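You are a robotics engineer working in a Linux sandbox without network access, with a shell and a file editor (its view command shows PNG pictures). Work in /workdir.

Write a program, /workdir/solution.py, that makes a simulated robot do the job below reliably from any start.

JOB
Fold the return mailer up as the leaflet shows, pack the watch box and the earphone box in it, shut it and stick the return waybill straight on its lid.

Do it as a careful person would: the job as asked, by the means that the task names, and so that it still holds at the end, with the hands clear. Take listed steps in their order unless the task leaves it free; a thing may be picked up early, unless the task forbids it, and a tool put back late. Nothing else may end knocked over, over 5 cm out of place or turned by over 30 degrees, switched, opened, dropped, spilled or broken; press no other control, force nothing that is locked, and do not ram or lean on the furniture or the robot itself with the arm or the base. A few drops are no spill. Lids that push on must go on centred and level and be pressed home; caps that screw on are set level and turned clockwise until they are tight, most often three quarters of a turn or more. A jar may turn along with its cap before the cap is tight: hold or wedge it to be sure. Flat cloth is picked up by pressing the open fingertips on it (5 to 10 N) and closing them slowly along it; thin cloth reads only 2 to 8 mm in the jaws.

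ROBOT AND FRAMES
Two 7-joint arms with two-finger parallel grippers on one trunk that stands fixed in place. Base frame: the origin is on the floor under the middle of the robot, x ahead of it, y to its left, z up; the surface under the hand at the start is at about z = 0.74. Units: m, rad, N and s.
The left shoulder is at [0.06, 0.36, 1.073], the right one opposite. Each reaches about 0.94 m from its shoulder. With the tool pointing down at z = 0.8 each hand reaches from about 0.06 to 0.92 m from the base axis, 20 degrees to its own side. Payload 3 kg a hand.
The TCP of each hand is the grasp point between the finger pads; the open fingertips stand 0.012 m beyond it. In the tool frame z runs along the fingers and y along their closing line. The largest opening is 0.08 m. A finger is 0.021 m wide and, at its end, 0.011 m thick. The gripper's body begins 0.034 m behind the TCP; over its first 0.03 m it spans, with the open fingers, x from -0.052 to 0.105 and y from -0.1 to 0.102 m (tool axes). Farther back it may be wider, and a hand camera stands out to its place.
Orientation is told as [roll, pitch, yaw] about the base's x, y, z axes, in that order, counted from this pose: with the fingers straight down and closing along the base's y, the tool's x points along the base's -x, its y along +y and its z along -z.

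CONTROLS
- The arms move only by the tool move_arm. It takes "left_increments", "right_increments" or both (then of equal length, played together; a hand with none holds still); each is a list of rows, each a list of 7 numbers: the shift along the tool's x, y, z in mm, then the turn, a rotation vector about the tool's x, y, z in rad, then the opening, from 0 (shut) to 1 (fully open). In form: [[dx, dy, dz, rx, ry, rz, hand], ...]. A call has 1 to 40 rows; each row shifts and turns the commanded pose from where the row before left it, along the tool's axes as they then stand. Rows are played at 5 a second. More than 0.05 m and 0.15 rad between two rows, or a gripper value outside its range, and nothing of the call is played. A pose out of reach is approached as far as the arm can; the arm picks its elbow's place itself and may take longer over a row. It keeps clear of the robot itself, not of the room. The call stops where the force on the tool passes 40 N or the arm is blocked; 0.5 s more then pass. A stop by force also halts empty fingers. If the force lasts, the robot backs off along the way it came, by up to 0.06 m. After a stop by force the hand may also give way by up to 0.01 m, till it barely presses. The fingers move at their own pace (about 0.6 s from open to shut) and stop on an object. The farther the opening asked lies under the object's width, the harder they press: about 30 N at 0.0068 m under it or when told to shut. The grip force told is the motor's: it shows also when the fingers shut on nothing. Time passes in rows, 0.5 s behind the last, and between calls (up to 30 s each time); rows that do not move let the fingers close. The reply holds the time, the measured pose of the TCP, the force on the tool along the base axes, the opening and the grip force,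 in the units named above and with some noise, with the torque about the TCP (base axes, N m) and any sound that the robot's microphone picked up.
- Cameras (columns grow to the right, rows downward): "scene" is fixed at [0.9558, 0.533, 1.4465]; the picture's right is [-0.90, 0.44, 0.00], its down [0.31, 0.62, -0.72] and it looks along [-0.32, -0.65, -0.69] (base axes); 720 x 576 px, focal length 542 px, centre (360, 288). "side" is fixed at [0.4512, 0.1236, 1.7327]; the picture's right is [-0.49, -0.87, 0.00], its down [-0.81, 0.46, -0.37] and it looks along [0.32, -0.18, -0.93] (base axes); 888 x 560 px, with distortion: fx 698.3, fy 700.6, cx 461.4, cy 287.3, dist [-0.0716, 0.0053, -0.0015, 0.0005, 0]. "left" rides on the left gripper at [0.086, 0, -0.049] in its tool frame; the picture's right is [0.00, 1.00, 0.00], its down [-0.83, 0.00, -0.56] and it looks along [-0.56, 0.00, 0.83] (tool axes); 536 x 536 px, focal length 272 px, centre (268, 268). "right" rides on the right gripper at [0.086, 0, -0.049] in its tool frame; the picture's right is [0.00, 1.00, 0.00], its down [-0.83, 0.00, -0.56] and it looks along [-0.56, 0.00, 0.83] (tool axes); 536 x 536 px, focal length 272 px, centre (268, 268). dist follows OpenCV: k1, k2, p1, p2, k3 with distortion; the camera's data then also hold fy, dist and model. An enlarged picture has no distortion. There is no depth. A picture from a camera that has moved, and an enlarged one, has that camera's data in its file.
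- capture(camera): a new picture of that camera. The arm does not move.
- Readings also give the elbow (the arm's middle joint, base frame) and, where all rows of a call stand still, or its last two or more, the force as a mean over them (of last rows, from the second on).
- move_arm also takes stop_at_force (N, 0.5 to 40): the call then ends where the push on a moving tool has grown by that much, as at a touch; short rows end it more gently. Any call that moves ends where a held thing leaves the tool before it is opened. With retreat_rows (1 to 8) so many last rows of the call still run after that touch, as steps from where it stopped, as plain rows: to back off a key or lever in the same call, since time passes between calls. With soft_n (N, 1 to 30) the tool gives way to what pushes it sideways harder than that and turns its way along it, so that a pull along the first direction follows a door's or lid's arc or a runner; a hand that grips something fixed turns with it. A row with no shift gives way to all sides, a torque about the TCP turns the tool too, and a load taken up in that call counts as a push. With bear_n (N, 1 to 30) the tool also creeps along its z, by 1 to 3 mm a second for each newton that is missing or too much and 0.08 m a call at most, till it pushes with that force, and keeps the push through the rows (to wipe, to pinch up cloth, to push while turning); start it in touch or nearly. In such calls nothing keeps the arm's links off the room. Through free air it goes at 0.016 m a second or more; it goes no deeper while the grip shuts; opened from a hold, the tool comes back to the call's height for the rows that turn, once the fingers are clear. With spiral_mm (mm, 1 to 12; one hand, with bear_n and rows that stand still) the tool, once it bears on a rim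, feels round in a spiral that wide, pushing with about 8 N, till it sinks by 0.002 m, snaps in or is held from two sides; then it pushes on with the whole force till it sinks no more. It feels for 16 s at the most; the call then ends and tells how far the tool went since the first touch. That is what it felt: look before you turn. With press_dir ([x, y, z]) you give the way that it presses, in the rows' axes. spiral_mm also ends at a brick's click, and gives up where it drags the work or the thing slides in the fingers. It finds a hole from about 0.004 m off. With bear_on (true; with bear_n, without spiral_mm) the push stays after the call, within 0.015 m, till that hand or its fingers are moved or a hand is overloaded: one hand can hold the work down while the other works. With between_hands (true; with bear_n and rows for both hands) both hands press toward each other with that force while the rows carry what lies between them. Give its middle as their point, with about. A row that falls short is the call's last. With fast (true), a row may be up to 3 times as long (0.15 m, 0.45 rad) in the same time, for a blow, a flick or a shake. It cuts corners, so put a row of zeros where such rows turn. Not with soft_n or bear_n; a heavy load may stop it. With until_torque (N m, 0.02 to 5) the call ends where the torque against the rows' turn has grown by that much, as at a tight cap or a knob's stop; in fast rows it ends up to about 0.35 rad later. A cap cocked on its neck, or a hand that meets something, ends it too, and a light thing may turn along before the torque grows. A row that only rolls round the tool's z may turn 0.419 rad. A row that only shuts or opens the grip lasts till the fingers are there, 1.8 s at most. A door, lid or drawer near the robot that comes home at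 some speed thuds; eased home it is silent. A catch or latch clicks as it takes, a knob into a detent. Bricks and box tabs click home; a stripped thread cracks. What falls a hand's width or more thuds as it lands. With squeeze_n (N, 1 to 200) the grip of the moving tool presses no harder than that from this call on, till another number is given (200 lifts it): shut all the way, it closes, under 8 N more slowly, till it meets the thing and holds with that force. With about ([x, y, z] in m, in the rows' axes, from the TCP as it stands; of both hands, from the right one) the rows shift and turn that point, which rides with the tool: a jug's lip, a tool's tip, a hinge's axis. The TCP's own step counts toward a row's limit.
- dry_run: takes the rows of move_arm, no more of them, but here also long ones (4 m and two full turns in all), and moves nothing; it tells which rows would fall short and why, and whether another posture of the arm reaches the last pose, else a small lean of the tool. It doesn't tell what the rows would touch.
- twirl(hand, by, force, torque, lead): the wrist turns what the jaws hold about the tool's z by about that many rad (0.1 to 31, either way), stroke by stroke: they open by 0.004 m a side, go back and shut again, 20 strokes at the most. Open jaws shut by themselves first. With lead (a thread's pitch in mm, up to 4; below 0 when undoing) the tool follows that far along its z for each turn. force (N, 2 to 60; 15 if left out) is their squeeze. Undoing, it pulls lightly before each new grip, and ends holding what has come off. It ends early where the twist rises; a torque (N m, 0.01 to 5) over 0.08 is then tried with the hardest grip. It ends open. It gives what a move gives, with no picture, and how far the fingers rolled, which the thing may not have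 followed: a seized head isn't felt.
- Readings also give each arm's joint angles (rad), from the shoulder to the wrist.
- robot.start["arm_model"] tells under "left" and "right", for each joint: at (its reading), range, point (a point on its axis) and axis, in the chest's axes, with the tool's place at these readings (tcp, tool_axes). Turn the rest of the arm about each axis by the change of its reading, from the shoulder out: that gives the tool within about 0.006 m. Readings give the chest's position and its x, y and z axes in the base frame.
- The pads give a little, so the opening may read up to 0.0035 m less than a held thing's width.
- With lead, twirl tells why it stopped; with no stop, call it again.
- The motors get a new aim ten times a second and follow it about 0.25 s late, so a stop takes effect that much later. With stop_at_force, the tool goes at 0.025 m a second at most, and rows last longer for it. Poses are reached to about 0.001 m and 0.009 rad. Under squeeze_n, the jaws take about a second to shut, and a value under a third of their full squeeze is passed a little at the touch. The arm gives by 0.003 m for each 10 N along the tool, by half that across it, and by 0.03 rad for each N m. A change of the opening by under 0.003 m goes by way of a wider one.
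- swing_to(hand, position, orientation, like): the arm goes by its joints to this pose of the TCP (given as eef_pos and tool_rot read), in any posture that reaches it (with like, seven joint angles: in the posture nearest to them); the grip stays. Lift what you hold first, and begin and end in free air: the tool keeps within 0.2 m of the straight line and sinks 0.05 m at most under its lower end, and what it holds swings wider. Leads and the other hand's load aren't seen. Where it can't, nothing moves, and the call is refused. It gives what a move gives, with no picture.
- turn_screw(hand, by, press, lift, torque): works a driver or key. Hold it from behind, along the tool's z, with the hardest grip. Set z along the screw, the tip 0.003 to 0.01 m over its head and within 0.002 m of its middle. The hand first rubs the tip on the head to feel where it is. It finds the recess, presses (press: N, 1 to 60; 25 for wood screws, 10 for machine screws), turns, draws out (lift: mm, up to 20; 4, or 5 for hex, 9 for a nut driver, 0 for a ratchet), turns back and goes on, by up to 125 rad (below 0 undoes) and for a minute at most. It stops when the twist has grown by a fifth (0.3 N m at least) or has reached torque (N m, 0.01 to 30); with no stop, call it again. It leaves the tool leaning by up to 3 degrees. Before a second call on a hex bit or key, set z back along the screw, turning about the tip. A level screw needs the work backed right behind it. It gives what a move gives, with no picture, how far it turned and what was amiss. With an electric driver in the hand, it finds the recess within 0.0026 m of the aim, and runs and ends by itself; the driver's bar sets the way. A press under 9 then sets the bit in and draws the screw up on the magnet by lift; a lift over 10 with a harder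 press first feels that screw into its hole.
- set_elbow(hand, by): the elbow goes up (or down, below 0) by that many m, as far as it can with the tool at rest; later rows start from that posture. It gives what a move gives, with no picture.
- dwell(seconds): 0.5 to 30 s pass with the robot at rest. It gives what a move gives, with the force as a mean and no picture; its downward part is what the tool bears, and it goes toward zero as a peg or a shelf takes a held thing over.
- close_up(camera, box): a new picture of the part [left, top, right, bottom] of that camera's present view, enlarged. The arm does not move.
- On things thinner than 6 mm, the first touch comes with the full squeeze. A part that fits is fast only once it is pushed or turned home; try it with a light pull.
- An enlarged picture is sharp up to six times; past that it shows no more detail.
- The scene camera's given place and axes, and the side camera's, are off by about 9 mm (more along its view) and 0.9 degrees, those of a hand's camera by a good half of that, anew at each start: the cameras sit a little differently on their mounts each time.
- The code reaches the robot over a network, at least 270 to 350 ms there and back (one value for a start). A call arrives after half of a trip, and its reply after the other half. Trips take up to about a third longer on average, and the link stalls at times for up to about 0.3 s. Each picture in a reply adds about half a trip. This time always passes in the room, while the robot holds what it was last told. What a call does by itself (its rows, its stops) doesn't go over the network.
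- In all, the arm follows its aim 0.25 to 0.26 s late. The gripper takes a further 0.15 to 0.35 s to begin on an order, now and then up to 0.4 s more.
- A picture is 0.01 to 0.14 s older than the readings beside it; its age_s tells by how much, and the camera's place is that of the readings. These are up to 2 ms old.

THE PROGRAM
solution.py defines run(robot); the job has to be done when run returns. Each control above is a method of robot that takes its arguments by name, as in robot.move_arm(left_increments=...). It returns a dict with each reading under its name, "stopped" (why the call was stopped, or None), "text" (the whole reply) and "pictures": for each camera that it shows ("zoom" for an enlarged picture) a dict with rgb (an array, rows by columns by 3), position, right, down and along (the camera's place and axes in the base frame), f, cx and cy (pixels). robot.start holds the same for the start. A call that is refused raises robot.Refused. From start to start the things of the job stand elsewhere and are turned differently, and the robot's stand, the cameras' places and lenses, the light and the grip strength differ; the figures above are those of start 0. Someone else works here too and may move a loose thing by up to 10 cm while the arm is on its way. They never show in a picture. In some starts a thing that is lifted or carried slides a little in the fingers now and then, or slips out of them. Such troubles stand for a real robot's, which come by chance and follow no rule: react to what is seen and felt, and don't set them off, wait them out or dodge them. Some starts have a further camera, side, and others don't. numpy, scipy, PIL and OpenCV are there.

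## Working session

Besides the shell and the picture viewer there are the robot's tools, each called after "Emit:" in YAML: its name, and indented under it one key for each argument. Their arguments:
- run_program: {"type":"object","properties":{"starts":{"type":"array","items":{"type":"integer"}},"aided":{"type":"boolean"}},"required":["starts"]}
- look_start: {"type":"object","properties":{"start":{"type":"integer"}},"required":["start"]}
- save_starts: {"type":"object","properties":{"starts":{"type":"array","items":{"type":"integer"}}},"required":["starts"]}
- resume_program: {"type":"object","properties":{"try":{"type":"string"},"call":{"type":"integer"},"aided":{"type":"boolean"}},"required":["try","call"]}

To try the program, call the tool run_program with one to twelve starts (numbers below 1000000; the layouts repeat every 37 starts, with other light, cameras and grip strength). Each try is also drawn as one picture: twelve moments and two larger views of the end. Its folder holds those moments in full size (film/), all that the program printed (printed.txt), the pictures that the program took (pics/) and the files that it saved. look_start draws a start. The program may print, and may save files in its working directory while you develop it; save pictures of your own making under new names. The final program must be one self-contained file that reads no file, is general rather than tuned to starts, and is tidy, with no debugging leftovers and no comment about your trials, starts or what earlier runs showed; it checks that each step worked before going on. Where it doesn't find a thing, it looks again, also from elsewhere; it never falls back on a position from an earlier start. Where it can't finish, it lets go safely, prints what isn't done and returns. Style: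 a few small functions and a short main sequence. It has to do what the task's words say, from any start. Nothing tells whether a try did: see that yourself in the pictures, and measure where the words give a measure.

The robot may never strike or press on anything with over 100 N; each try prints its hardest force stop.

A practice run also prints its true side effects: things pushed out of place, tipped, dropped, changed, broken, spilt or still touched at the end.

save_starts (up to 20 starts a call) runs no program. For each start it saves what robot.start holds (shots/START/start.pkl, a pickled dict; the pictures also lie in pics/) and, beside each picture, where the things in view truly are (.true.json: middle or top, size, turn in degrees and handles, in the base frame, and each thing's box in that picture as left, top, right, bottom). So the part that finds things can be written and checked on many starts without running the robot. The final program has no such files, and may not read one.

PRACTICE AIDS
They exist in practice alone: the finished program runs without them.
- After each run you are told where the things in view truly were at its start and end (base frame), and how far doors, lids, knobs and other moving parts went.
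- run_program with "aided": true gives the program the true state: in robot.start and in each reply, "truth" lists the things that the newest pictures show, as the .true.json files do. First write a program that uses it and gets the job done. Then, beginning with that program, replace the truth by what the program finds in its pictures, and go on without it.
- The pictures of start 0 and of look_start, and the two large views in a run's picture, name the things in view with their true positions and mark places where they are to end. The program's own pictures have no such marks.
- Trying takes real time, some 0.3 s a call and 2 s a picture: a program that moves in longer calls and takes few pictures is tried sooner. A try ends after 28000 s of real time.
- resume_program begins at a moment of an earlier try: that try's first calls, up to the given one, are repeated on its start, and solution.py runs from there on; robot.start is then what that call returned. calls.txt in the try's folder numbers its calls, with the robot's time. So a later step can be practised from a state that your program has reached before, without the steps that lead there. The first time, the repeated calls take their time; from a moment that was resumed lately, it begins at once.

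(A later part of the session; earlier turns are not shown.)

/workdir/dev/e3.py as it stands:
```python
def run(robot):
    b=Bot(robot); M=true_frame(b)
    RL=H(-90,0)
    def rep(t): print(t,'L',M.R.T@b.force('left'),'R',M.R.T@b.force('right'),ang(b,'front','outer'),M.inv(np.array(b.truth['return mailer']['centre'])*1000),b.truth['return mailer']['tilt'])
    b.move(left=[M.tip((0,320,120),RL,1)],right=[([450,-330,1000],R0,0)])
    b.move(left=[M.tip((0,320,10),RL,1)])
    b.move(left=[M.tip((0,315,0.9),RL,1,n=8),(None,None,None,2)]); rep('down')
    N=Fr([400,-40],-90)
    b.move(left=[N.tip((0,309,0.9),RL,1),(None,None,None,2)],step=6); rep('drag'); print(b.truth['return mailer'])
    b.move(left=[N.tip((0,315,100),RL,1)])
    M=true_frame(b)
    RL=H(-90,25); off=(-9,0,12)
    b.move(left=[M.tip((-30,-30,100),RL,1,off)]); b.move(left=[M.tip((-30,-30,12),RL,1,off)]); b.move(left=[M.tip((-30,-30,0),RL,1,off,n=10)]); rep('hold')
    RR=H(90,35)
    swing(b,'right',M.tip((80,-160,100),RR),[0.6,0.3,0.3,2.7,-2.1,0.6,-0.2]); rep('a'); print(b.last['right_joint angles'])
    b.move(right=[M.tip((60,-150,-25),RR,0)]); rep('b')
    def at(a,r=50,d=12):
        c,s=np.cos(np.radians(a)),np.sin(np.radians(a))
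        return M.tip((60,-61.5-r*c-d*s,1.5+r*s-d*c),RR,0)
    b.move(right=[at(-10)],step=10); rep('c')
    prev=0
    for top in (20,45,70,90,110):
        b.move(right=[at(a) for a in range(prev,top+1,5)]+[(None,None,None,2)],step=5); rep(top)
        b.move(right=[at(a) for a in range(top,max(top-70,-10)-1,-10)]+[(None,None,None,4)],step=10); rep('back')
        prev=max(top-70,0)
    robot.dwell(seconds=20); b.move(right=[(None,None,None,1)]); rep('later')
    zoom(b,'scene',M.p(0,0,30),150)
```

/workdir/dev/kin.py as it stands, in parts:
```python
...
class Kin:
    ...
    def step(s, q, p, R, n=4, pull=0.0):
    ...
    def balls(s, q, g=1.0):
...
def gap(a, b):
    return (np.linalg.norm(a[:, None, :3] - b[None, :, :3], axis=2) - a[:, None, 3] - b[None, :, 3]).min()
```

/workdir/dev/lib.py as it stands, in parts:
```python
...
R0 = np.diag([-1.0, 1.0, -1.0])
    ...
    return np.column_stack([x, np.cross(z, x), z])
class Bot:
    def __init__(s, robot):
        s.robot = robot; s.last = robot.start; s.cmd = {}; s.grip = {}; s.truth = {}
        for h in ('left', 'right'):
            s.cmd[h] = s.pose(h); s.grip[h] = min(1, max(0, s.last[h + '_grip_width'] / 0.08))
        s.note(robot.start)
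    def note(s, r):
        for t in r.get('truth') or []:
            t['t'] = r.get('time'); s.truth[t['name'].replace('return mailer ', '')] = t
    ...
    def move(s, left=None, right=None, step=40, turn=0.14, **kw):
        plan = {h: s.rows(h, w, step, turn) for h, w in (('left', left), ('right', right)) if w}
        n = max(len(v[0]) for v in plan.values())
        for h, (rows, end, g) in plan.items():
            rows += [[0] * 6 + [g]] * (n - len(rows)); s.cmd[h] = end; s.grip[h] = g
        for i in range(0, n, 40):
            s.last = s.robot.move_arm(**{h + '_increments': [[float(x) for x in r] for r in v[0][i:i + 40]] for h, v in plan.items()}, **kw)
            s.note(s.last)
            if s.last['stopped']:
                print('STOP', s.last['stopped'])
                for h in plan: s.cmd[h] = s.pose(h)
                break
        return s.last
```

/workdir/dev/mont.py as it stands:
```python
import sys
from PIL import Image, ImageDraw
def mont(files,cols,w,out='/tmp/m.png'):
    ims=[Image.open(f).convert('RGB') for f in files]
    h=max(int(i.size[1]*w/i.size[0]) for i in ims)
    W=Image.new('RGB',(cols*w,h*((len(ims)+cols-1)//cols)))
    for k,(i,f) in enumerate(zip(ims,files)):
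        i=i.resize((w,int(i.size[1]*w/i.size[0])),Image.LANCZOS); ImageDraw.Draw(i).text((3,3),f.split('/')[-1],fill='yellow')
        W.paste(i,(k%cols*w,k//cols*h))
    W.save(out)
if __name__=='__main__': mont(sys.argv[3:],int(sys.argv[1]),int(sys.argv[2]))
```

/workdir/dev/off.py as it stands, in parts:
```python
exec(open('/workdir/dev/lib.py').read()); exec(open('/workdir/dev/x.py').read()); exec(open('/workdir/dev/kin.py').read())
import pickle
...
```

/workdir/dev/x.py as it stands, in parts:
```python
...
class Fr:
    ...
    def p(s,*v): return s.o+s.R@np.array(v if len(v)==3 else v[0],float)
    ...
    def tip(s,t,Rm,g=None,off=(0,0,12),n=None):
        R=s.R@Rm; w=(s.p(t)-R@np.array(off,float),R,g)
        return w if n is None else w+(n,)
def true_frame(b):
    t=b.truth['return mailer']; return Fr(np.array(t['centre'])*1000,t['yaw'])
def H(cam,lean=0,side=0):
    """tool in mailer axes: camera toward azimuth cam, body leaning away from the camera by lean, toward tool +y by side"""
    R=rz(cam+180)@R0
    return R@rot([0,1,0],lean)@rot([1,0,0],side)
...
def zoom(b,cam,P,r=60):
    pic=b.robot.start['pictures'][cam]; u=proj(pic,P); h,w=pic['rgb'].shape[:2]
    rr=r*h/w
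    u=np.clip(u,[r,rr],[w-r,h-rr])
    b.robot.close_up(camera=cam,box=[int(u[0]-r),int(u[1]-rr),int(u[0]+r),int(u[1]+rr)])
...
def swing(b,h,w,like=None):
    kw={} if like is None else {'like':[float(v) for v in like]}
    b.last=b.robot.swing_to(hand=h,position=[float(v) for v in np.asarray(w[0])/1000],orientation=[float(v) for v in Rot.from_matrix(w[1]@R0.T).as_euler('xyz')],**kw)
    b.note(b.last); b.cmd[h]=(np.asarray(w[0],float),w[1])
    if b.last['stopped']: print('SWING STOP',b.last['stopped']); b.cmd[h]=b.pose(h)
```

Emit:
run_program:
  starts: [17]
  aided: true

```text
start 17: the program ran to its end; ended at 75 s after 24 calls; force stops 10, the hardest at 68 N; side effects: none; picture: runs/015_start17/film.png
truly, at the start (base frame, m): return mailer middle [0.496, -0.049, 0.741], turned -85.0 degrees; watch box middle [0.57, 0.255, 0.749], turned -16.0 degrees; return mailer inside top [0.5, -0.049, 0.743], turned -85.0 degrees; earphone box middle [0.752, 0.164, 0.749], turned -120.0 degrees; return waybill middle [0.515, -0.358, 0.815], turned -88.0 degrees; return mailer left back ear middle [0.576, 0.086, 0.741], turned to 0.0 degrees (shut 90.0, open 0.0); return mailer left lid wing middle [0.67, 0.083, 0.741], turned to 0.0 degrees (shut 90.0, open 0.0); return mailer left inner wall middle [0.477, 0.154, 0.741], turned to 0.0 degrees (shut 90.0, open 0.0); return mailer left wall top middle [0.48, 0.12, 0.741], turned to 0.0 degrees (shut 90.0, open 0.0); return mailer left outer wall middle [0.484, 0.086, 0.741], turned to 0.0 degrees (shut 90.0, open 0.0); label feeder middle [0.547, -0.357, 0.777], turned -88.0 degrees; return mailer right inner wall middle [0.514, -0.252, 0.741], turned to 0.0 degrees (shut 90.0, open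 0.0); return mailer right wall top middle [0.511, -0.218, 0.741], turned to 0.0 degrees (shut 90.0, open 0.0); return mailer lid middle [0.68, -0.032, 0.741], turned to -0.0 degrees (shut 90.0, open 0.0); return mailer right outer wall middle [0.508, -0.183, 0.741], turned to 0.0 degrees (shut 90.0, open 0.0); return mailer back wall middle [0.589, -0.04, 0.741], turned to -0.0 degrees (shut 90.0, open 0.0)
truly, at the end (base frame, m): return mailer middle [0.496, -0.049, 0.742], turned -85.0 degrees; watch box middle [0.57, 0.255, 0.749], turned -16.0 degrees; return mailer inside top [0.5, -0.048, 0.743], turned -85.0 degrees; earphone box middle [0.752, 0.164, 0.749], turned -120.0 degrees; return waybill middle [0.515, -0.358, 0.815], turned -88.0 degrees; return mailer front wall middle [0.403, -0.057, 0.742], turned to -0.2 degrees (shut 90.0, open 0.0); return mailer left front ear middle [0.393, 0.07, 0.742], turned to -0.0 degrees (shut 90.0, open 0.0); return mailer right front ear middle [0.416, -0.184, 0.742], turned to 0.5 degrees (shut 90.0, open 0.0); return mailer left outer wall middle [0.483, 0.086, 0.742], turned to 0.0 degrees (shut 90.0, open 0.0); return mailer left wall top middle [0.48, 0.121, 0.742], turned to 0.0 degrees (shut 90.0, open 0.0); return mailer right outer wall middle [0.508, -0.183, 0.742], turned to 0.0 degrees (shut 90.0, open 0.0); return mailer left inner wall middle [0.477, 0.155, 0.742], turned to -0.0 degrees (shut 90.0, open 0.0); return mailer right wall top middle [0.511, -0.218, 0.742], turned to -0.0 degrees (shut 90.0, open 0.0); return mailer left back ear middle [0.576, 0.087, 0.742], turned to 0.0 degrees (shut 90.0, open 0.0); return mailer back wall middle [0.588, -0.04, 0.741], turned to 0.1 degrees (shut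 90.0, open 0.0); return mailer right inner wall middle [0.514, -0.252, 0.742], turned to -0.0 degrees (shut 90.0, open 0.0)
truly, parts that move: return mailer left back ear turns from 90 (shut) to 0 (open) degrees: 0 at the start, 0 to 0 on the way, 0 at the end; return mailer left lid wing turns from 90 (shut) to 0 (open) degrees: 0 at the start, 0 to 0 on the way, 0 at the end; return mailer left inner wall turns from 90 (shut) to 0 (open) degrees: 0 at the start, 0 to 0 on the way, -0 at the end; return mailer left wall top turns from 90 (shut) to 0 (open) degrees: 0 at the start, 0 to 0 on the way, 0 at the end; return mailer left outer wall turns from 90 (shut) to 0 (open) degrees: 0 at the start, 0 to 0 on the way, 0 at the end; return mailer right inner wall turns from 90 (shut) to 0 (open) degrees: 0 at the start, 0 to 0 on the way, -0 at the end; return mailer right wall top turns from 90 (shut) to 0 (open) degrees: 0 at the start, 0 to 0 on the way, -0 at the end; return mailer lid turns from 90 (shut) to 0 (open) degrees: -0 at the start, -0 to -0 on the way, -0 at the end
4, -2.089, 0.34, -0.553]
STOP stopped in row 4 (right hand): the force on the tool passed its limit at 68 N (the readings are from after the stop); the commanded pose is now the measured one
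b L [ 0.1  1.1 -0.4] R [0.1 1.2 0.2]  [0. 0. 1.] 0
STOP stopped in row 3 (right hand): the force on the tool passed its limit at 40 N (the readings are from after the stop); the commanded pose is now the measured one
c L [ 0.2  0.2 -0.2] R [1.7 0.1 2.5]  [0. 0. 1.] 0
STOP stopped in row 2 (right hand): the force on the tool passed its limit at 40 N (the readings are from after the stop); the commanded pose is now the measured one
20 L [ 0.9 -0.1  0.2] R [-0.5  0.7  0. ]  [0. 0. 1.] 0
STOP stopped in row 7 (right hand): the force on the tool passed its limit at 54 N (the readings are from after the stop); the commanded pose is now the measured one
back L [-0.7 -0.5  0.6] R [ 0.4 -0.1  5.5] front=-0.8 [-0.7  3.1  2. ] 0
STOP stopped in row 4 (right hand): the force on the tool passed its limit at 52 N (the readings are from after the stop); the commanded pose is now the measured one
45 L [-0.8  0.5 -0.2] R [ 1.1 -1.1  6.3] front=-0.9 [-1.7  3.2  2. ] 0
STOP stopped in row 8 (right hand): the force on the tool passed its limit at 46 N (the readings are from after the stop); the commanded pose is now the measured one
back L [ 0.3  0.8 -0.4] R [-0.6 -0.6  3.8] front=-0.7 [-0.8  2.1  2. ] 0
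STOP stopped in row 4 (right hand): the force on the tool passed its limit at 46 N (the readings are from after the stop); the commanded pose is now the measured one
70 L [ 0.6  0.  -1.2] R [ 0.6 -1.4  5.6] front=-0.6 [-0.8  2.1  2. ] 0
STOP stopped in row 13 (right hand): the force on the tool passed its limit at 58 N (the readings are from after the stop); the commanded pose is now the measured one
back L [0.7 0.4 0.3] R [-0.1 -0.4  1.4] front=-0.6 [-0.9  1.1  2. ] 0
STOP stopped in row 4 (right hand): the force on the tool passed its limit at 52 N (the readings are from after the stop); the commanded pose is now the measured one
90 L [ 0.3  0.3 -0.3] R [ 0.1 -0.6  7.2]  [-1.   0.1  2. ] 0
STOP stopped in row 15 (right hand): the force on the tool passed its limit at 40 N (the readings are from after the stop); the commanded pose is now the measured one
back L [-0.1 -0.1  0.2] R [-0.4  0.   0.3]  [-0.9  1.1  2. ] 0
110 L [-2.4 17.5 -1.2] R [  3.2 -18.4  -0.4]  [0. 0. 2.] 0
back L [-0.5  0.1  0.6] R [-0.5 -0.2  0.9]  [0. 0. 2.] 0
later L [ 1.2  0.2 -0.5] R [-0.5  0.7 -0.1]  [0. 0. 2.] 0
```

```bash
cd /workdir; head -8 runs/015_start17/printed.txt | cut -c1-220;  python3 dev/mont.py 3 600 runs/015_start17/film/0[0-2]*.png
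```

```text
down L [ 0.9 -0.6 -0.2] R [-0.1  0.1  0.2]  [0. 0. 1.] 0
drag L [-0.2  0.   0.1] R [-0.2 -0.3 -0.9]  [0. 0. 1.] 0
{'name': 'return mailer', 'centre': [0.496, -0.049, 0.741], 'size': [0.206, 0.123, 0.003], 'yaw': -85.0, 'tilt': 0, 'foot_top_z': [0.74, 0.743], 't': 11.9}
hold L [ 0.5  0.8 -0.6] R [ 0.7 -0.9 -0.1]  [0. 0. 1.] 0
a L [ 0.2 -0.6 -0.8] R [0.  0.5 0.3]  [0. 0. 1.] 0
[0.365, -0.054, 0.276, 2.834, -2.089, 0.34, -0.553]
STOP stopped in row 4 (right hand): the force on the tool passed its limit at 68 N (the readings are from after the stop); the commanded pose is now the measured one
b L [ 0.1  1.1 -0.4] R [0.1 1.2 0.2]  [0. 0. 1.] 0
```

View /tmp/m.png

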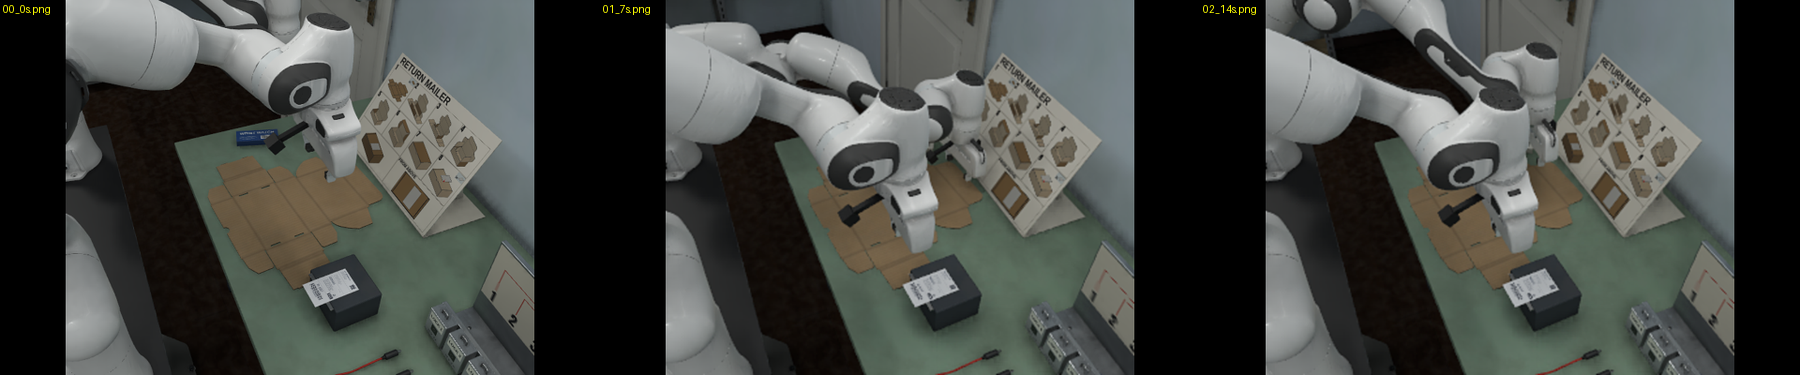

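```bash
cd /workdir; python3 - <<'E'
s=open('dev/lib.py').read()
s=s.replace("        s.note(robot.start)\n","        s.note(robot.start); s.kin = {h: Kin(robot.start, h) for h in s.cmd}; s.strict = True\n")
s=s.replace("        for h, (rows, end, g) in plan.items():\n            rows += [[0] * 6 + [g]] * (n - len(rows)); s.cmd[h] = end; s.grip[h] = g\n",
"""        for h, (rows, end, g) in plan.items():
            rows += [[0] * 6 + [g]] * (n - len(rows))
        s.check({h: v[0] for h, v in plan.items()}, n)
        for h, (rows, end, g) in plan.items():
            s.cmd[h] = end; s.grip[h] = g
""")
s=s.replace("                print('STOP', s.last['stopped'])\n","                print('STOP', s.last['stopped'][:100])\n                if s.strict and 'stop_at_force' not in kw: raise Abort('stopped')\n")
s=s.replace("class Bot:","class Abort(Exception): pass\nclass Bot:")
s+='''    def q(s, h): return np.array(s.last[h + '_joint angles'])
    def check(s, plan, n):
        q = {h: s.q(h) for h in s.cmd}; c = dict(s.cmd); B = {h: s.kin[h].balls(q[h], s.grip[h]) for h in q}; low = 1e9
        for i in range(n):
            for h, rows in plan.items():
                r = np.array(rows[i]); p, R = c[h]
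                if not r[:6].any(): continue
                c[h] = (p + R @ r[:3], R @ Rot.from_rotvec(r[3:6]).as_matrix())
                q[h], e = s.kin[h].step(q[h], *c[h], n=4); B[h] = s.kin[h].balls(q[h], r[6])
                if e > 8: raise Abort(f'{h} unreachable row {i} {c[h][0]} {np.round(q[h],2).tolist()} {e:.0f}')
            low = min(low, gap(B['left'], B['right']))
        if low < 8: print('gap', round(low))
        if low < -5: raise Abort('arms collide')
'''
open('dev/lib.py','w').write(s)
s=open('dev/e3.py').read()
a=s.index("    b.move(left=[M.tip((0,320,120)"); z=s.index("    M=true_frame(b)\n    RL=H(-90,25)")
s=s[:a]+'''    RL=H(0); RR=H(180-360)
    RL=H(-45); RR=H(-135)
    RL=H(-180); RR=H(0)
    def both(F,y,z,n=None,**k): b.move(left=[F.tip((-170,y,z),RL,0,n=n)],right=[F.tip((170,y,z),RR,0,n=n)],**k)
    both(M,80,150); both(M,80,10); both(M,76,0.9,8)
    N=Fr([400,-30],-90)
    both(N,71,0.9,step=6); rep('drag'); print(b.truth['return mailer'])
    both(N,80,150)
    b.move(right=[([450,-330,1000],R0,0)])
'''+s[z:]
s=s.replace("def run(robot):","def main(robot):")
open('dev/e3.py','w').write(s)
open('dev/tail.py','w').write('''
def run(robot):
    try: main(robot)
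    except Abort as e: print('ABORT',e)
''')
E
cat > dev/mk <<'E'
#!/bin/bash
cd /workdir; cat dev/lib.py dev/x.py dev/kin.py $(for f in "$@"; do echo dev/$f.py; done) dev/tail.py > solution.py; python3 -c "import solution"
E
chmod +x dev/mk; dev/mk e3
```

```text
(no output)
```

Emit:
run_program:
  starts: [17]
  aided: true

```text
start 17: the program ran to its end; ended at 6 s after 2 calls; force stops 1, the hardest at 40 N; side effects: return bill feed is still touched; picture: runs/016_start17/film.png
truly, at the start (base frame, m): return mailer middle [0.496, -0.049, 0.741], turned -85.0 degrees; watch box middle [0.57, 0.255, 0.749], turned -16.0 degrees; return mailer inside top [0.5, -0.049, 0.743], turned -85.0 degrees; earphone box middle [0.752, 0.164, 0.749], turned -120.0 degrees; return waybill middle [0.515, -0.358, 0.815], turned -88.0 degrees; return mailer left back ear middle [0.576, 0.086, 0.741], turned to 0.0 degrees (shut 90.0, open 0.0); return mailer left lid wing middle [0.67, 0.083, 0.741], turned to 0.0 degrees (shut 90.0, open 0.0); return mailer left inner wall middle [0.477, 0.154, 0.741], turned to 0.0 degrees (shut 90.0, open 0.0); return mailer left wall top middle [0.48, 0.12, 0.741], turned to 0.0 degrees (shut 90.0, open 0.0); return mailer left outer wall middle [0.484, 0.086, 0.741], turned to 0.0 degrees (shut 90.0, open 0.0); label feeder middle [0.547, -0.357, 0.777], turned -88.0 degrees; return mailer right inner wall middle [0.514, -0.252, 0.741], turned to 0.0 degrees (shut 90.0, open 0.0); return mailer right wall top middle [0.511, -0.218, 0.741], turned to 0.0 degrees (shut 90.0, open 0.0); return mailer lid middle [0.68, -0.032, 0.741], turned to -0.0 degrees (shut 90.0, open 0.0); return mailer right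 outer wall middle [0.508, -0.183, 0.741], turned to 0.0 degrees (shut 90.0, open 0.0); return mailer back wall middle [0.589, -0.04, 0.741], turned to -0.0 degrees (shut 90.0, open 0.0)
truly, at the end (base frame, m): return mailer middle [0.496, -0.049, 0.741], turned -85.0 degrees; watch box middle [0.57, 0.255, 0.749], turned -16.0 degrees; return mailer inside top [0.5, -0.049, 0.743], turned -85.0 degrees; earphone box middle [0.752, 0.164, 0.749], turned -120.0 degrees; return waybill middle [0.515, -0.358, 0.815], turned -88.0 degrees; return mailer left back ear middle [0.576, 0.086, 0.741], turned to 0.0 degrees (shut 90.0, open 0.0); return mailer right back ear middle [0.599, -0.167, 0.741], turned to 0.0 degrees (shut 90.0, open 0.0); return mailer right wall top middle [0.511, -0.218, 0.741], turned to 0.0 degrees (shut 90.0, open 0.0); return mailer left wall top middle [0.48, 0.12, 0.741], turned to 0.0 degrees (shut 90.0, open 0.0); return mailer right inner wall middle [0.514, -0.252, 0.741], turned to 0.0 degrees (shut 90.0, open 0.0); return mailer left inner wall middle [0.477, 0.154, 0.741], turned to 0.0 degrees (shut 90.0, open 0.0); return mailer left outer wall middle [0.484, 0.086, 0.741], turned to 0.0 degrees (shut 90.0, open 0.0); return mailer right outer wall middle [0.508, -0.183, 0.741], turned to 0.0 degrees (shut 90.0, open 0.0); return mailer left lid wing middle [0.67, 0.083, 0.741], turned to 0.0 degrees (shut 90.0, open 0.0); return mailer right lid wing middle [0.691, -0.147, 0.741], turned to 0.0 degrees (shut 90.0, open 0.0); label feeder middle [0.547, -0.357, 0.777], turned -88.0 degrees
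truly, parts that move: return mailer left back ear turns from 90 (shut) to 0 (open) degrees: 0 at the start, 0 to 0 on the way, 0 at the end; return mailer left lid wing turns from 90 (shut) to 0 (open) degrees: 0 at the start, 0 to 0 on the way, 0 at the end; return mailer left inner wall turns from 90 (shut) to 0 (open) degrees: 0 at the start, 0 to 0 on the way, 0 at the end; return mailer left wall top turns from 90 (shut) to 0 (open) degrees: 0 at the start, 0 to 0 on the way, 0 at the end; return mailer left outer wall turns from 90 (shut) to 0 (open) degrees: 0 at the start, 0 to 0 on the way, 0 at the end; return mailer right inner wall turns from 90 (shut) to 0 (open) degrees: 0 at the start, 0 to 0 on the way, 0 at the end; return mailer right wall top turns from 90 (shut) to 0 (open) degrees: 0 at the start, 0 to 0 on the way, 0 at the end; return mailer lid turns from 90 (shut) to 0 (open) degrees: -0 at the start, -0 to -0 on the way, -0 at the end
STOP stopped in row 4 (right hand): the force on the tool passed its limit at 40 N (the readings are from
ABORT stopped
```

```bash
cd /workdir; sed -i 's/    RL=H(-180); RR=H(0)/    RL=H(-10); RR=H(-170)/' dev/e3.py; dev/mk e3
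```

```text
(no output)
```

Emit:
run_program:
  starts: [17]
  aided: true

```text
start 17: the program ran to its end; ended at 52 s after 18 calls; force stops 0; side effects: return box is still touched; return box front is still touched; picture: runs/017_start17/film.png
truly, at the start (base frame, m): return mailer middle [0.496, -0.049, 0.741], turned -85.0 degrees; watch box middle [0.57, 0.255, 0.749], turned -16.0 degrees; return mailer inside top [0.5, -0.049, 0.743], turned -85.0 degrees; earphone box middle [0.752, 0.164, 0.749], turned -120.0 degrees; return waybill middle [0.515, -0.358, 0.815], turned -88.0 degrees; return mailer left back ear middle [0.576, 0.086, 0.741], turned to 0.0 degrees (shut 90.0, open 0.0); return mailer left lid wing middle [0.67, 0.083, 0.741], turned to 0.0 degrees (shut 90.0, open 0.0); return mailer left inner wall middle [0.477, 0.154, 0.741], turned to 0.0 degrees (shut 90.0, open 0.0); return mailer left wall top middle [0.48, 0.12, 0.741], turned to 0.0 degrees (shut 90.0, open 0.0); return mailer left outer wall middle [0.484, 0.086, 0.741], turned to 0.0 degrees (shut 90.0, open 0.0); label feeder middle [0.547, -0.357, 0.777], turned -88.0 degrees; return mailer right inner wall middle [0.514, -0.252, 0.741], turned to 0.0 degrees (shut 90.0, open 0.0); return mailer right wall top middle [0.511, -0.218, 0.741], turned to 0.0 degrees (shut 90.0, open 0.0); return mailer lid middle [0.68, -0.032, 0.741], turned to -0.0 degrees (shut 90.0, open 0.0); return mailer right outer wall middle [0.508, -0.183, 0.741], turned to 0.0 degrees (shut 90.0, open 0.0); return mailer back wall middle [0.589, -0.04, 0.741], turned to -0.0 degrees (shut 90.0, open 0.0)
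truly, at the end (base frame, m): return mailer middle [0.415, -0.029, 0.744], turned -84.0 degrees; watch box middle [0.57, 0.255, 0.749], turned -16.0 degrees; return mailer inside top [0.419, -0.029, 0.745], turned -84.0 degrees; earphone box middle [0.752, 0.164, 0.749], turned -120.0 degrees; return waybill middle [0.515, -0.358, 0.815], turned -88.0 degrees; return mailer front wall middle [0.323, -0.039, 0.74], turned to -9.2 degrees (shut 90.0, open 0.0); return mailer right front ear middle [0.338, -0.166, 0.742], turned to 1.4 degrees (shut 90.0, open 0.0); return mailer left front ear middle [0.31, 0.087, 0.738], turned to 0.8 degrees (shut 90.0, open 0.0); return mailer left outer wall middle [0.4, 0.105, 0.742], turned to 1.0 degrees (shut 90.0, open 0.0); return mailer back wall middle [0.507, -0.019, 0.743], turned to 0.4 degrees (shut 90.0, open 0.0); return mailer left wall top middle [0.396, 0.14, 0.742], turned to 0.0 degrees (shut 90.0, open 0.0); return mailer right outer wall middle [0.43, -0.163, 0.746], turned to 0.0 degrees (shut 90.0, open 0.0); return mailer left back ear middle [0.492, 0.108, 0.742], turned to 1.4 degrees (shut 90.0, open 0.0); return mailer left inner wall middle [0.392, 0.174, 0.742], turned to 0.1 degrees (shut 90.0, open 0.0); return mailer right wall top middle [0.434, -0.198, 0.747], turned to 0.6 degrees (shut 90.0, open 0.0); return mailer right back ear middle [0.52, -0.146, 0.746], turned to 1.0 degrees (shut 90.0, open 0.0)
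truly, parts that move: return mailer left back ear turns from 90 (shut) to 0 (open) degrees: 0 at the start, 0 to 1.4 on the way, 1.4 at the end; return mailer left lid wing turns from 90 (shut) to 0 (open) degrees: 0 at the start, 0 to 1.1 on the way, 1.1 at the end; return mailer left inner wall turns from 90 (shut) to 0 (open) degrees: 0 at the start, 0 to 0.1 on the way, 0.1 at the end; return mailer left wall top turns from 90 (shut) to 0 (open) degrees: 0 at the start, 0 to 0.1 on the way, 0 at the end; return mailer left outer wall turns from 90 (shut) to 0 (open) degrees: 0 at the start, 0 to 1.5 on the way, 1 at the end; return mailer right inner wall turns from 90 (shut) to 0 (open) degrees: 0 at the start, 0 to 0.6 on the way, 0.5 at the end; return mailer right wall top turns from 90 (shut) to 0 (open) degrees: 0 at the start, 0 to 0.6 on the way, 0.6 at the end; return mailer lid turns from 90 (shut) to 0 (open) degrees: -0 at the start, -0 to 0.1 on the way, 0.1 at the end
drag L [-2.9  0.1  0.1] R [ 2.2  0.1 -0.5]  [-25.6 -97.1   2. ] 0
{'name': 'return mailer', 'centre': [0.397, -0.032, 0.742], 'size': [0.206, 0.123, 0.003], 'yaw': -91.0, 'tilt': 0, 'foot_top_z': [0.74, 0.743], 't': 12.6}
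hold L [ 1.3 -2.   8.3] R [-0.8  0.4 -0.1] Rfront ear=0.8 Router=0.7 [0. 0. 1.] 0
a L [ 0.1 -3.2  8.9] R [-0.5 -0.2 -1.1] Rfront ear=0.8 Router=0.7 [0. 0. 1.] 0
[0.723, -0.176, 0.321, 2.983, -1.583, 0.464, -0.593]
b L [-0.2 -1.2  8.8] R [ 0.4 -1.2 -0.3] Rfront ear=0.8 Router=0.6 [0. 1. 1.] 0
c L [-1.1  4.   8.6] R [ 1.3 -5.2 -0.8] front=4.6 Rfront ear=0.8 [-2.  7.  1.] 0
20 L [0.2 1.  8.8] R [ 1.3 -2.  -3.6] front=19.1 Rfront ear=0.8 [-2.  8.  2.] 0
back L [0.3 2.9 7.9] R [ 1.6 -4.2  2.9] Rfront ear=0.8 [-3. 10.  1.] 0
45 L [0.1 3.3 7.8] R [0.6 0.5 0.5] front=4.3 Rfront ear=0.8 [-4. 12.  1.] 0
back L [-3.5 -1.2 17.7] R [ 1.  -0.7 15.4] front=-14.1 Lfront ear=0.6 Louter=1.5 Rfront ear=1.9 [-4. 12.  5.] 2
gap -1
70 L [1.  3.5 7.7] R [-0.8 -3.1 -1.7] Lfront ear=0.8 Louter=0.8 Rfront ear=1.3 [-4. 12.  1.] 0
gap 2
back L [-2.2 -0.6 15.2] R [ 0.8 -0.9 10.5] front=-9.2 Lfront ear=0.8 Louter=1.0 Rfront ear=1.4 [-4. 12.  4.] 1
gap -17
ABORT arms collide
```

```bash
cd /workdir; python3 - <<'E'
s=open('dev/e3.py').read()
a=s.index("    RL=H(-90,25)")
s=s[:a]+'''    RL=H(-90,35); off=(-9,0,12)
    b.move(left=[M.tip((-35,-35,100),RL,1,off)]); b.move(left=[M.tip((-35,-35,12),RL,1,off)]); b.move(left=[M.tip((-35,-35,-3.5),RL,1,off,n=14)]); rep('hold')
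    RR=H(90,50)
    swing(b,'right',M.tip((80,-160,60),RR),[0.7,0.3,0.3,2.7,-2.0,0.9,-0.2]); rep('a'); print(b.last['right_joint angles'])
    b.move(right=[M.tip((70,-150,-35),RR,0)]); rep('b')
    def at(a):
        d=np.array([0,-np.cos(np.radians(a)),np.sin(np.radians(a))]); n=np.array([0,-d[2],d[1]])
        e=np.array([70,-61.5,1.5])+63*d+1.5*n
        f=np.radians(max(a,40))
        return M.tip(e-17*np.array([0,-np.cos(f),np.sin(f)]),RR,0,(9,0,12))
    b.move(right=[at(-5)],step=10); rep('c')
    prev=0
    for top in (20,45,70,90,110):
        b.move(right=[at(a) for a in range(prev,top+1,5)]+[(None,None,None,2)],step=5); rep(top)
        b.move(right=[at(a) for a in range(top,max(top-70,-10)-1,-10)]+[(None,None,None,4)],step=10); rep('back')
        prev=max(top-70,0)
    robot.dwell(seconds=20); b.move(right=[(None,None,None,1)]); rep('later')
    zoom(b,'scene',M.p(0,0,30),150)
'''
open('dev/e3.py','w').write(s)
E
dev/mk e3
```

```text
(no output)
```

Emit:
run_program:
  starts: [17]
  aided: true

```text
start 17: the program ran to its end; ended at 100 s after 25 calls; force stops 0; side effects: return box is still touched; picture: runs/018_start17/film.png
truly, at the start (base frame, m): return mailer middle [0.496, -0.049, 0.741], turned -85.0 degrees; watch box middle [0.57, 0.255, 0.749], turned -16.0 degrees; return mailer inside top [0.5, -0.049, 0.743], turned -85.0 degrees; earphone box middle [0.752, 0.164, 0.749], turned -120.0 degrees; return waybill middle [0.515, -0.358, 0.815], turned -88.0 degrees; return mailer left back ear middle [0.576, 0.086, 0.741], turned to 0.0 degrees (shut 90.0, open 0.0); return mailer left lid wing middle [0.67, 0.083, 0.741], turned to 0.0 degrees (shut 90.0, open 0.0); return mailer left inner wall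 middle [0.477, 0.154, 0.741], turned to 0.0 degrees (shut 90.0, open 0.0); return mailer left wall top middle [0.48, 0.12, 0.741], turned to 0.0 degrees (shut 90.0, open 0.0); return mailer left outer wall middle [0.484, 0.086, 0.741], turned to 0.0 degrees (shut 90.0, open 0.0); label feeder middle [0.547, -0.357, 0.777], turned -88.0 degrees; return mailer right inner wall middle [0.514, -0.252, 0.741], turned to 0.0 degrees (shut 90.0, open 0.0); return mailer right wall top middle [0.511, -0.218, 0.741], turned to 0.0 degrees (shut 90.0, open 0.0); return mailer lid middle [0.68, -0.032, 0.741], turned to -0.0 degrees (shut 90.0, open 0.0); return mailer right outer wall middle [0.508, -0.183, 0.741], turned to 0.0 degrees (shut 90.0, open 0.0); return mailer back wall middle [0.589, -0.04, 0.741], turned to -0.0 degrees (shut 90.0, open 0.0)
truly, at the end (base frame, m): return mailer middle [0.401, -0.033, 0.741], turned -90.0 degrees; watch box middle [0.57, 0.255, 0.749], turned -16.0 degrees; return mailer inside top [0.405, -0.033, 0.743], turned -90.0 degrees; earphone box middle [0.752, 0.164, 0.749], turned -120.0 degrees; return waybill middle [0.515, -0.358, 0.815], turned -88.0 degrees; return mailer front wall middle [0.309, -0.033, 0.741], turned to 0.0 degrees (shut 90.0, open 0.0); return mailer right front ear middle [0.309, -0.16, 0.742], turned to 0.0 degrees (shut 90.0, open 0.0); return mailer left outer wall middle [0.402, 0.102, 0.742], turned to 0.0 degrees (shut 90.0, open 0.0); return mailer left front ear middle [0.31, 0.095, 0.742], turned to 0.0 degrees (shut 90.0, open 0.0); return mailer back wall middle [0.494, -0.033, 0.741], turned to -0.0 degrees (shut 90.0, open 0.0); return mailer left wall top middle [0.402, 0.137, 0.742],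 turned to 0.1 degrees (shut 90.0, open 0.0); return mailer right outer wall middle [0.401, -0.168, 0.742], turned to 0.3 degrees (shut 90.0, open 0.0); return mailer left back ear middle [0.494, 0.094, 0.742], turned to 0.0 degrees (shut 90.0, open 0.0); return mailer right wall top middle [0.4, -0.203, 0.742], turned to 0.2 degrees (shut 90.0, open 0.0); return mailer left inner wall middle [0.402, 0.171, 0.742], turned to 0.1 degrees (shut 90.0, open 0.0); return mailer right inner wall middle [0.4, -0.237, 0.742], turned to 0.2 degrees (shut 90.0, open 0.0)
truly, parts that move: return mailer left back ear turns from 90 (shut) to 0 (open) degrees: 0 at the start, 0 to 0 on the way, 0 at the end; return mailer left lid wing turns from 90 (shut) to 0 (open) degrees: 0 at the start, 0 to 0 on the way, -0 at the end; return mailer left inner wall turns from 90 (shut) to 0 (open) degrees: 0 at the start, 0 to 0.1 on the way, 0.1 at the end; return mailer left wall top turns from 90 (shut) to 0 (open) degrees: 0 at the start, 0 to 0.1 on the way, 0.1 at the end; return mailer left outer wall turns from 90 (shut) to 0 (open) degrees: 0 at the start, 0 to 0 on the way, 0 at the end; return mailer right inner wall turns from 90 (shut) to 0 (open) degrees: 0 at the start, 0 to 0.2 on the way, 0.2 at the end; return mailer right wall top turns from 90 (shut) to 0 (open) degrees: 0 at the start, 0 to 0.2 on the way, 0.2 at the end; return mailer lid turns from 90 (shut) to 0 (open) degrees: -0 at the start, -0 to 0.1 on the way, 0.1 at the end
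drag L [-3.2  0.3 -0.1] R [ 2.8  0.8 -0.5]  [-25.5 -96.1   1. ] 0
{'name': 'return mailer', 'centre': [0.398, -0.032, 0.741], 'size': [0.206, 0.123, 0.003], 'yaw': -91.0, 'tilt': 0, 'foot_top_z': [0.74, 0.743], 't': 12.6}
hold L [-3.9 -2.7 17.6] R [0.7 0.2 0.6]  [0. 0. 1.] 0
a L [-2.9 -2.9 17.3] R [-0.3  0.3 -0.7]  [0. 0. 1.] 0
[0.838, 0.117, 0.44, 2.92, -1.772, 0.894, -0.159]
b L [-2.4 -4.1 17.4] R [ 0.4 -1.2 -0.6]  [0. 1. 1.] 0
c L [-3.5 -2.  17.7] R [ 0.1  0.4 -0.5]  [0. 1. 1.] 0
20 L [-3.4 -2.7 17.5] R [-0.6 -0.1  0. ]  [0. 1. 1.] 0
back L [-2.3 -3.2 17.3] R [-0.1  0.8 -0.1]  [0. 1. 1.] 0
45 L [-3.  -2.9 17. ] R [ 0.1  0.3 -0.3]  [0. 1. 1.] 0
back L [-3.7 -2.6 18.5] R [-0.5 -0.6  0.1]  [0. 1. 1.] 0
70 L [-3.6 -2.8 18.2] R [0.2 0.1 0.1]  [0. 1. 1.] 0
back L [-3.1 -2.2 18.6] R [-0.  -0.1  0.6]  [0. 1. 1.] 0
90 L [-2.7 -3.3 18. ] R [-0.5  0.1  0.6]  [0. 1. 1.] 0
back L [-3.1 -2.8 18.1] R [0.3 0.9 0.8]  [0. 1. 1.] 0
110 L [-0.5  2.  15. ] R [ -2.  -10.3   5.5]  [0. 1. 1.] 0
back L [-1.9 -2.1 17.8] R [0.2 0.4 0.6]  [0. 1. 1.] 0
later L [-2.5 -0.9 18. ] R [-0.  -0.1  0.5]  [0. 1. 1.] 0
```

```bash
cd /workdir; ls; ls dev runs; cat dev/lib.py dev/x.py
```

```text
dev
pics
runs
shots
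solution.py
start0
dev:
e1.py
e2.py
e3.py
kin.py
lib.py
mk
mont.py
off.py
tail.py
topview.py
x.py

runs:
003_start37
004_start0
005_start17
006_start17
007_start17
008_start17
009_start17
010_start17
011_start17
012_start17
013_start17
014_start17
015_start17
016_start17
017_start17
018_start17
import numpy as np
import cv2
from scipy.spatial.transform import Rotation as Rot
np.set_printoptions(precision=1, suppress=True, linewidth=200)
R0 = np.diag([-1.0, 1.0, -1.0])
def unit(v):
    v = np.asarray(v, float); return v / np.linalg.norm(v)
def rot(axis, deg):
    return Rot.from_rotvec(unit(axis) * np.radians(deg)).as_matrix()
def rz(deg): return rot([0, 0, 1], deg)
def tool(z, x):
    z = unit(z); x = unit(np.asarray(x, float) - z * np.dot(x, z))
    return np.column_stack([x, np.cross(z, x), z])
class Abort(Exception): pass
class Bot:
    def __init__(s, robot):
        s.robot = robot; s.last = robot.start; s.cmd = {}; s.grip = {}; s.truth = {}
        for h in ('left', 'right'):
            s.cmd[h] = s.pose(h); s.grip[h] = min(1, max(0, s.last[h + '_grip_width'] / 0.08))
        s.note(robot.start); s.kin = {h: Kin(robot.start, h) for h in s.cmd}; s.strict = True
    def note(s, r):
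        for t in r.get('truth') or []:
            t['t'] = r.get('time'); s.truth[t['name'].replace('return mailer ', '')] = t
    def pose(s, h):
        return np.array(s.last[h + '_eef_pos']) * 1000, Rot.from_euler('xyz', s.last[h + '_tool_rot']).as_matrix() @ R0
    def force(s, h): return np.array(s.last[h + '_contact_force'])
    def rows(s, h, way, step, turn):
        (p, R), g, out = s.cmd[h], s.grip[h], []
        for w in way:
            q = p if w[0] is None else np.asarray(w[0], float); Q = R if w[1] is None else w[1]
            if len(w) > 2 and w[2] is not None: g = w[2]
            v = Rot.from_matrix(R.T @ Q).as_rotvec()
            n = w[3] if len(w) > 3 else max(1, int(np.ceil(max(np.linalg.norm(q - p) / step, np.linalg.norm(v) / turn))))
            d = (q - p) / n
            for _ in range(n):
                out.append([*(R.T @ d), *(v / n), g]); R = R @ Rot.from_rotvec(v / n).as_matrix()
            p, R = q, Q
        return out, (p, R), g
    def move(s, left=None, right=None, step=40, turn=0.14, **kw):
        plan = {h: s.rows(h, w, step, turn) for h, w in (('left', left), ('right', right)) if w}
        n = max(len(v[0]) for v in plan.values())
        for h, (rows, end, g) in plan.items():
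            rows += [[0] * 6 + [g]] * (n - len(rows))
        s.check({h: v[0] for h, v in plan.items()}, n)
        for h, (rows, end, g) in plan.items():
            s.cmd[h] = end; s.grip[h] = g
        for i in range(0, n, 40):
            s.last = s.robot.move_arm(**{h + '_increments': [[float(x) for x in r] for r in v[0][i:i + 40]] for h, v in plan.items()}, **kw)
            s.note(s.last)
            if s.last['stopped']:
                print('STOP', s.last['stopped'][:100])
                if s.strict and 'stop_at_force' not in kw: raise Abort('stopped')
                for h in plan: s.cmd[h] = s.pose(h)
                break
        return s.last
    def q(s, h): return np.array(s.last[h + '_joint angles'])
    def check(s, plan, n):
        q = {h: s.q(h) for h in s.cmd}; c = dict(s.cmd); B = {h: s.kin[h].balls(q[h], s.grip[h]) for h in q}; low = 1e9
        for i in range(n):
            for h, rows in plan.items():
                r = np.array(rows[i]); p, R = c[h]
                if not r[:6].any(): continue
                c[h] = (p + R @ r[:3], R @ Rot.from_rotvec(r[3:6]).as_matrix())
                q[h], e = s.kin[h].step(q[h], *c[h], n=4); B[h] = s.kin[h].balls(q[h], r[6])
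                if e > 8: raise Abort(f'{h} unreachable row {i} {c[h][0]} {np.round(q[h],2).tolist()} {e:.0f}')
            low = min(low, gap(B['left'], B['right']))
        if low < 8: print('gap', round(low))
        if low < -5: raise Abort('arms collide')
def proj(pic,P):
    d=np.asarray(P)/1000-pic['position']; z=d@pic['along']
    return np.array([pic['cx']+pic['f']*(d@pic['right'])/z, pic['cy']+pic['f']*(d@pic['down'])/z])
class Fr:
    def __init__(s,o,yaw): s.o=np.array([o[0],o[1],740.]); s.yaw=yaw; s.R=rz(yaw)
    def p(s,*v): return s.o+s.R@np.array(v if len(v)==3 else v[0],float)
    def inv(s,P): return s.R.T@(np.asarray(P)-s.o)
    def tip(s,t,Rm,g=None,off=(0,0,12),n=None):
        R=s.R@Rm; w=(s.p(t)-R@np.array(off,float),R,g)
        return w if n is None else w+(n,)
def true_frame(b):
    t=b.truth['return mailer']; return Fr(np.array(t['centre'])*1000,t['yaw'])
def H(cam,lean=0,side=0):
    """tool in mailer axes: camera toward azimuth cam, body leaning away from the camera by lean, toward tool +y by side"""
    R=rz(cam+180)@R0
    return R@rot([0,1,0],lean)@rot([1,0,0],side)
def ang(b,*names):
    now=b.last.get('time')
    return ' '.join(f"{n.replace('left ','L').replace('right ','R').replace(' wall','')}={t['now']:.1f}" for n,t in sorted(b.truth.items()) if 'now' in t and t['t']==now and (abs(t['now'])>0.5) and (not names or any(k in n for k in names)))
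def show(b,M,tag=''):
    t=b.truth['return mailer']
    print(tag,'|',ang(b),'| M',M.inv(np.array(t['centre'])*1000),t['yaw'],t['tilt'],'| FL',M.R.T@b.force('left'),'FR',M.R.T@b.force('right'), b.last.get('sound',''))
def zoom(b,cam,P,r=60):
    pic=b.robot.start['pictures'][cam]; u=proj(pic,P); h,w=pic['rgb'].shape[:2]
    rr=r*h/w
    u=np.clip(u,[r,rr],[w-r,h-rr])
    b.robot.close_up(camera=cam,box=[int(u[0]-r),int(u[1]-rr),int(u[0]+r),int(u[1]+rr)])
def hzoom(b,h,P,r=50):
    p,R=b.pose(h); c=p+R@[86,0,-49]; d=R.T@(np.asarray(P)-c)
    z=d@[-0.5623,0,0.827]; u=np.array([268+272*d[1]/z,268+272*(d@[-0.827,0,-0.5623])/z]); u=np.clip(u,r,536-r)
    return b.robot.close_up(camera=h,box=[int(u[0]-r),int(u[1]-r),int(u[0]+r),int(u[1]+r)])
def swing(b,h,w,like=None):
    kw={} if like is None else {'like':[float(v) for v in like]}
    b.last=b.robot.swing_to(hand=h,position=[float(v) for v in np.asarray(w[0])/1000],orientation=[float(v) for v in Rot.from_matrix(w[1]@R0.T).as_euler('xyz')],**kw)
    b.note(b.last); b.cmd[h]=(np.asarray(w[0],float),w[1])
    if b.last['stopped']: print('SWING STOP',b.last['stopped']); b.cmd[h]=b.pose(h)
```

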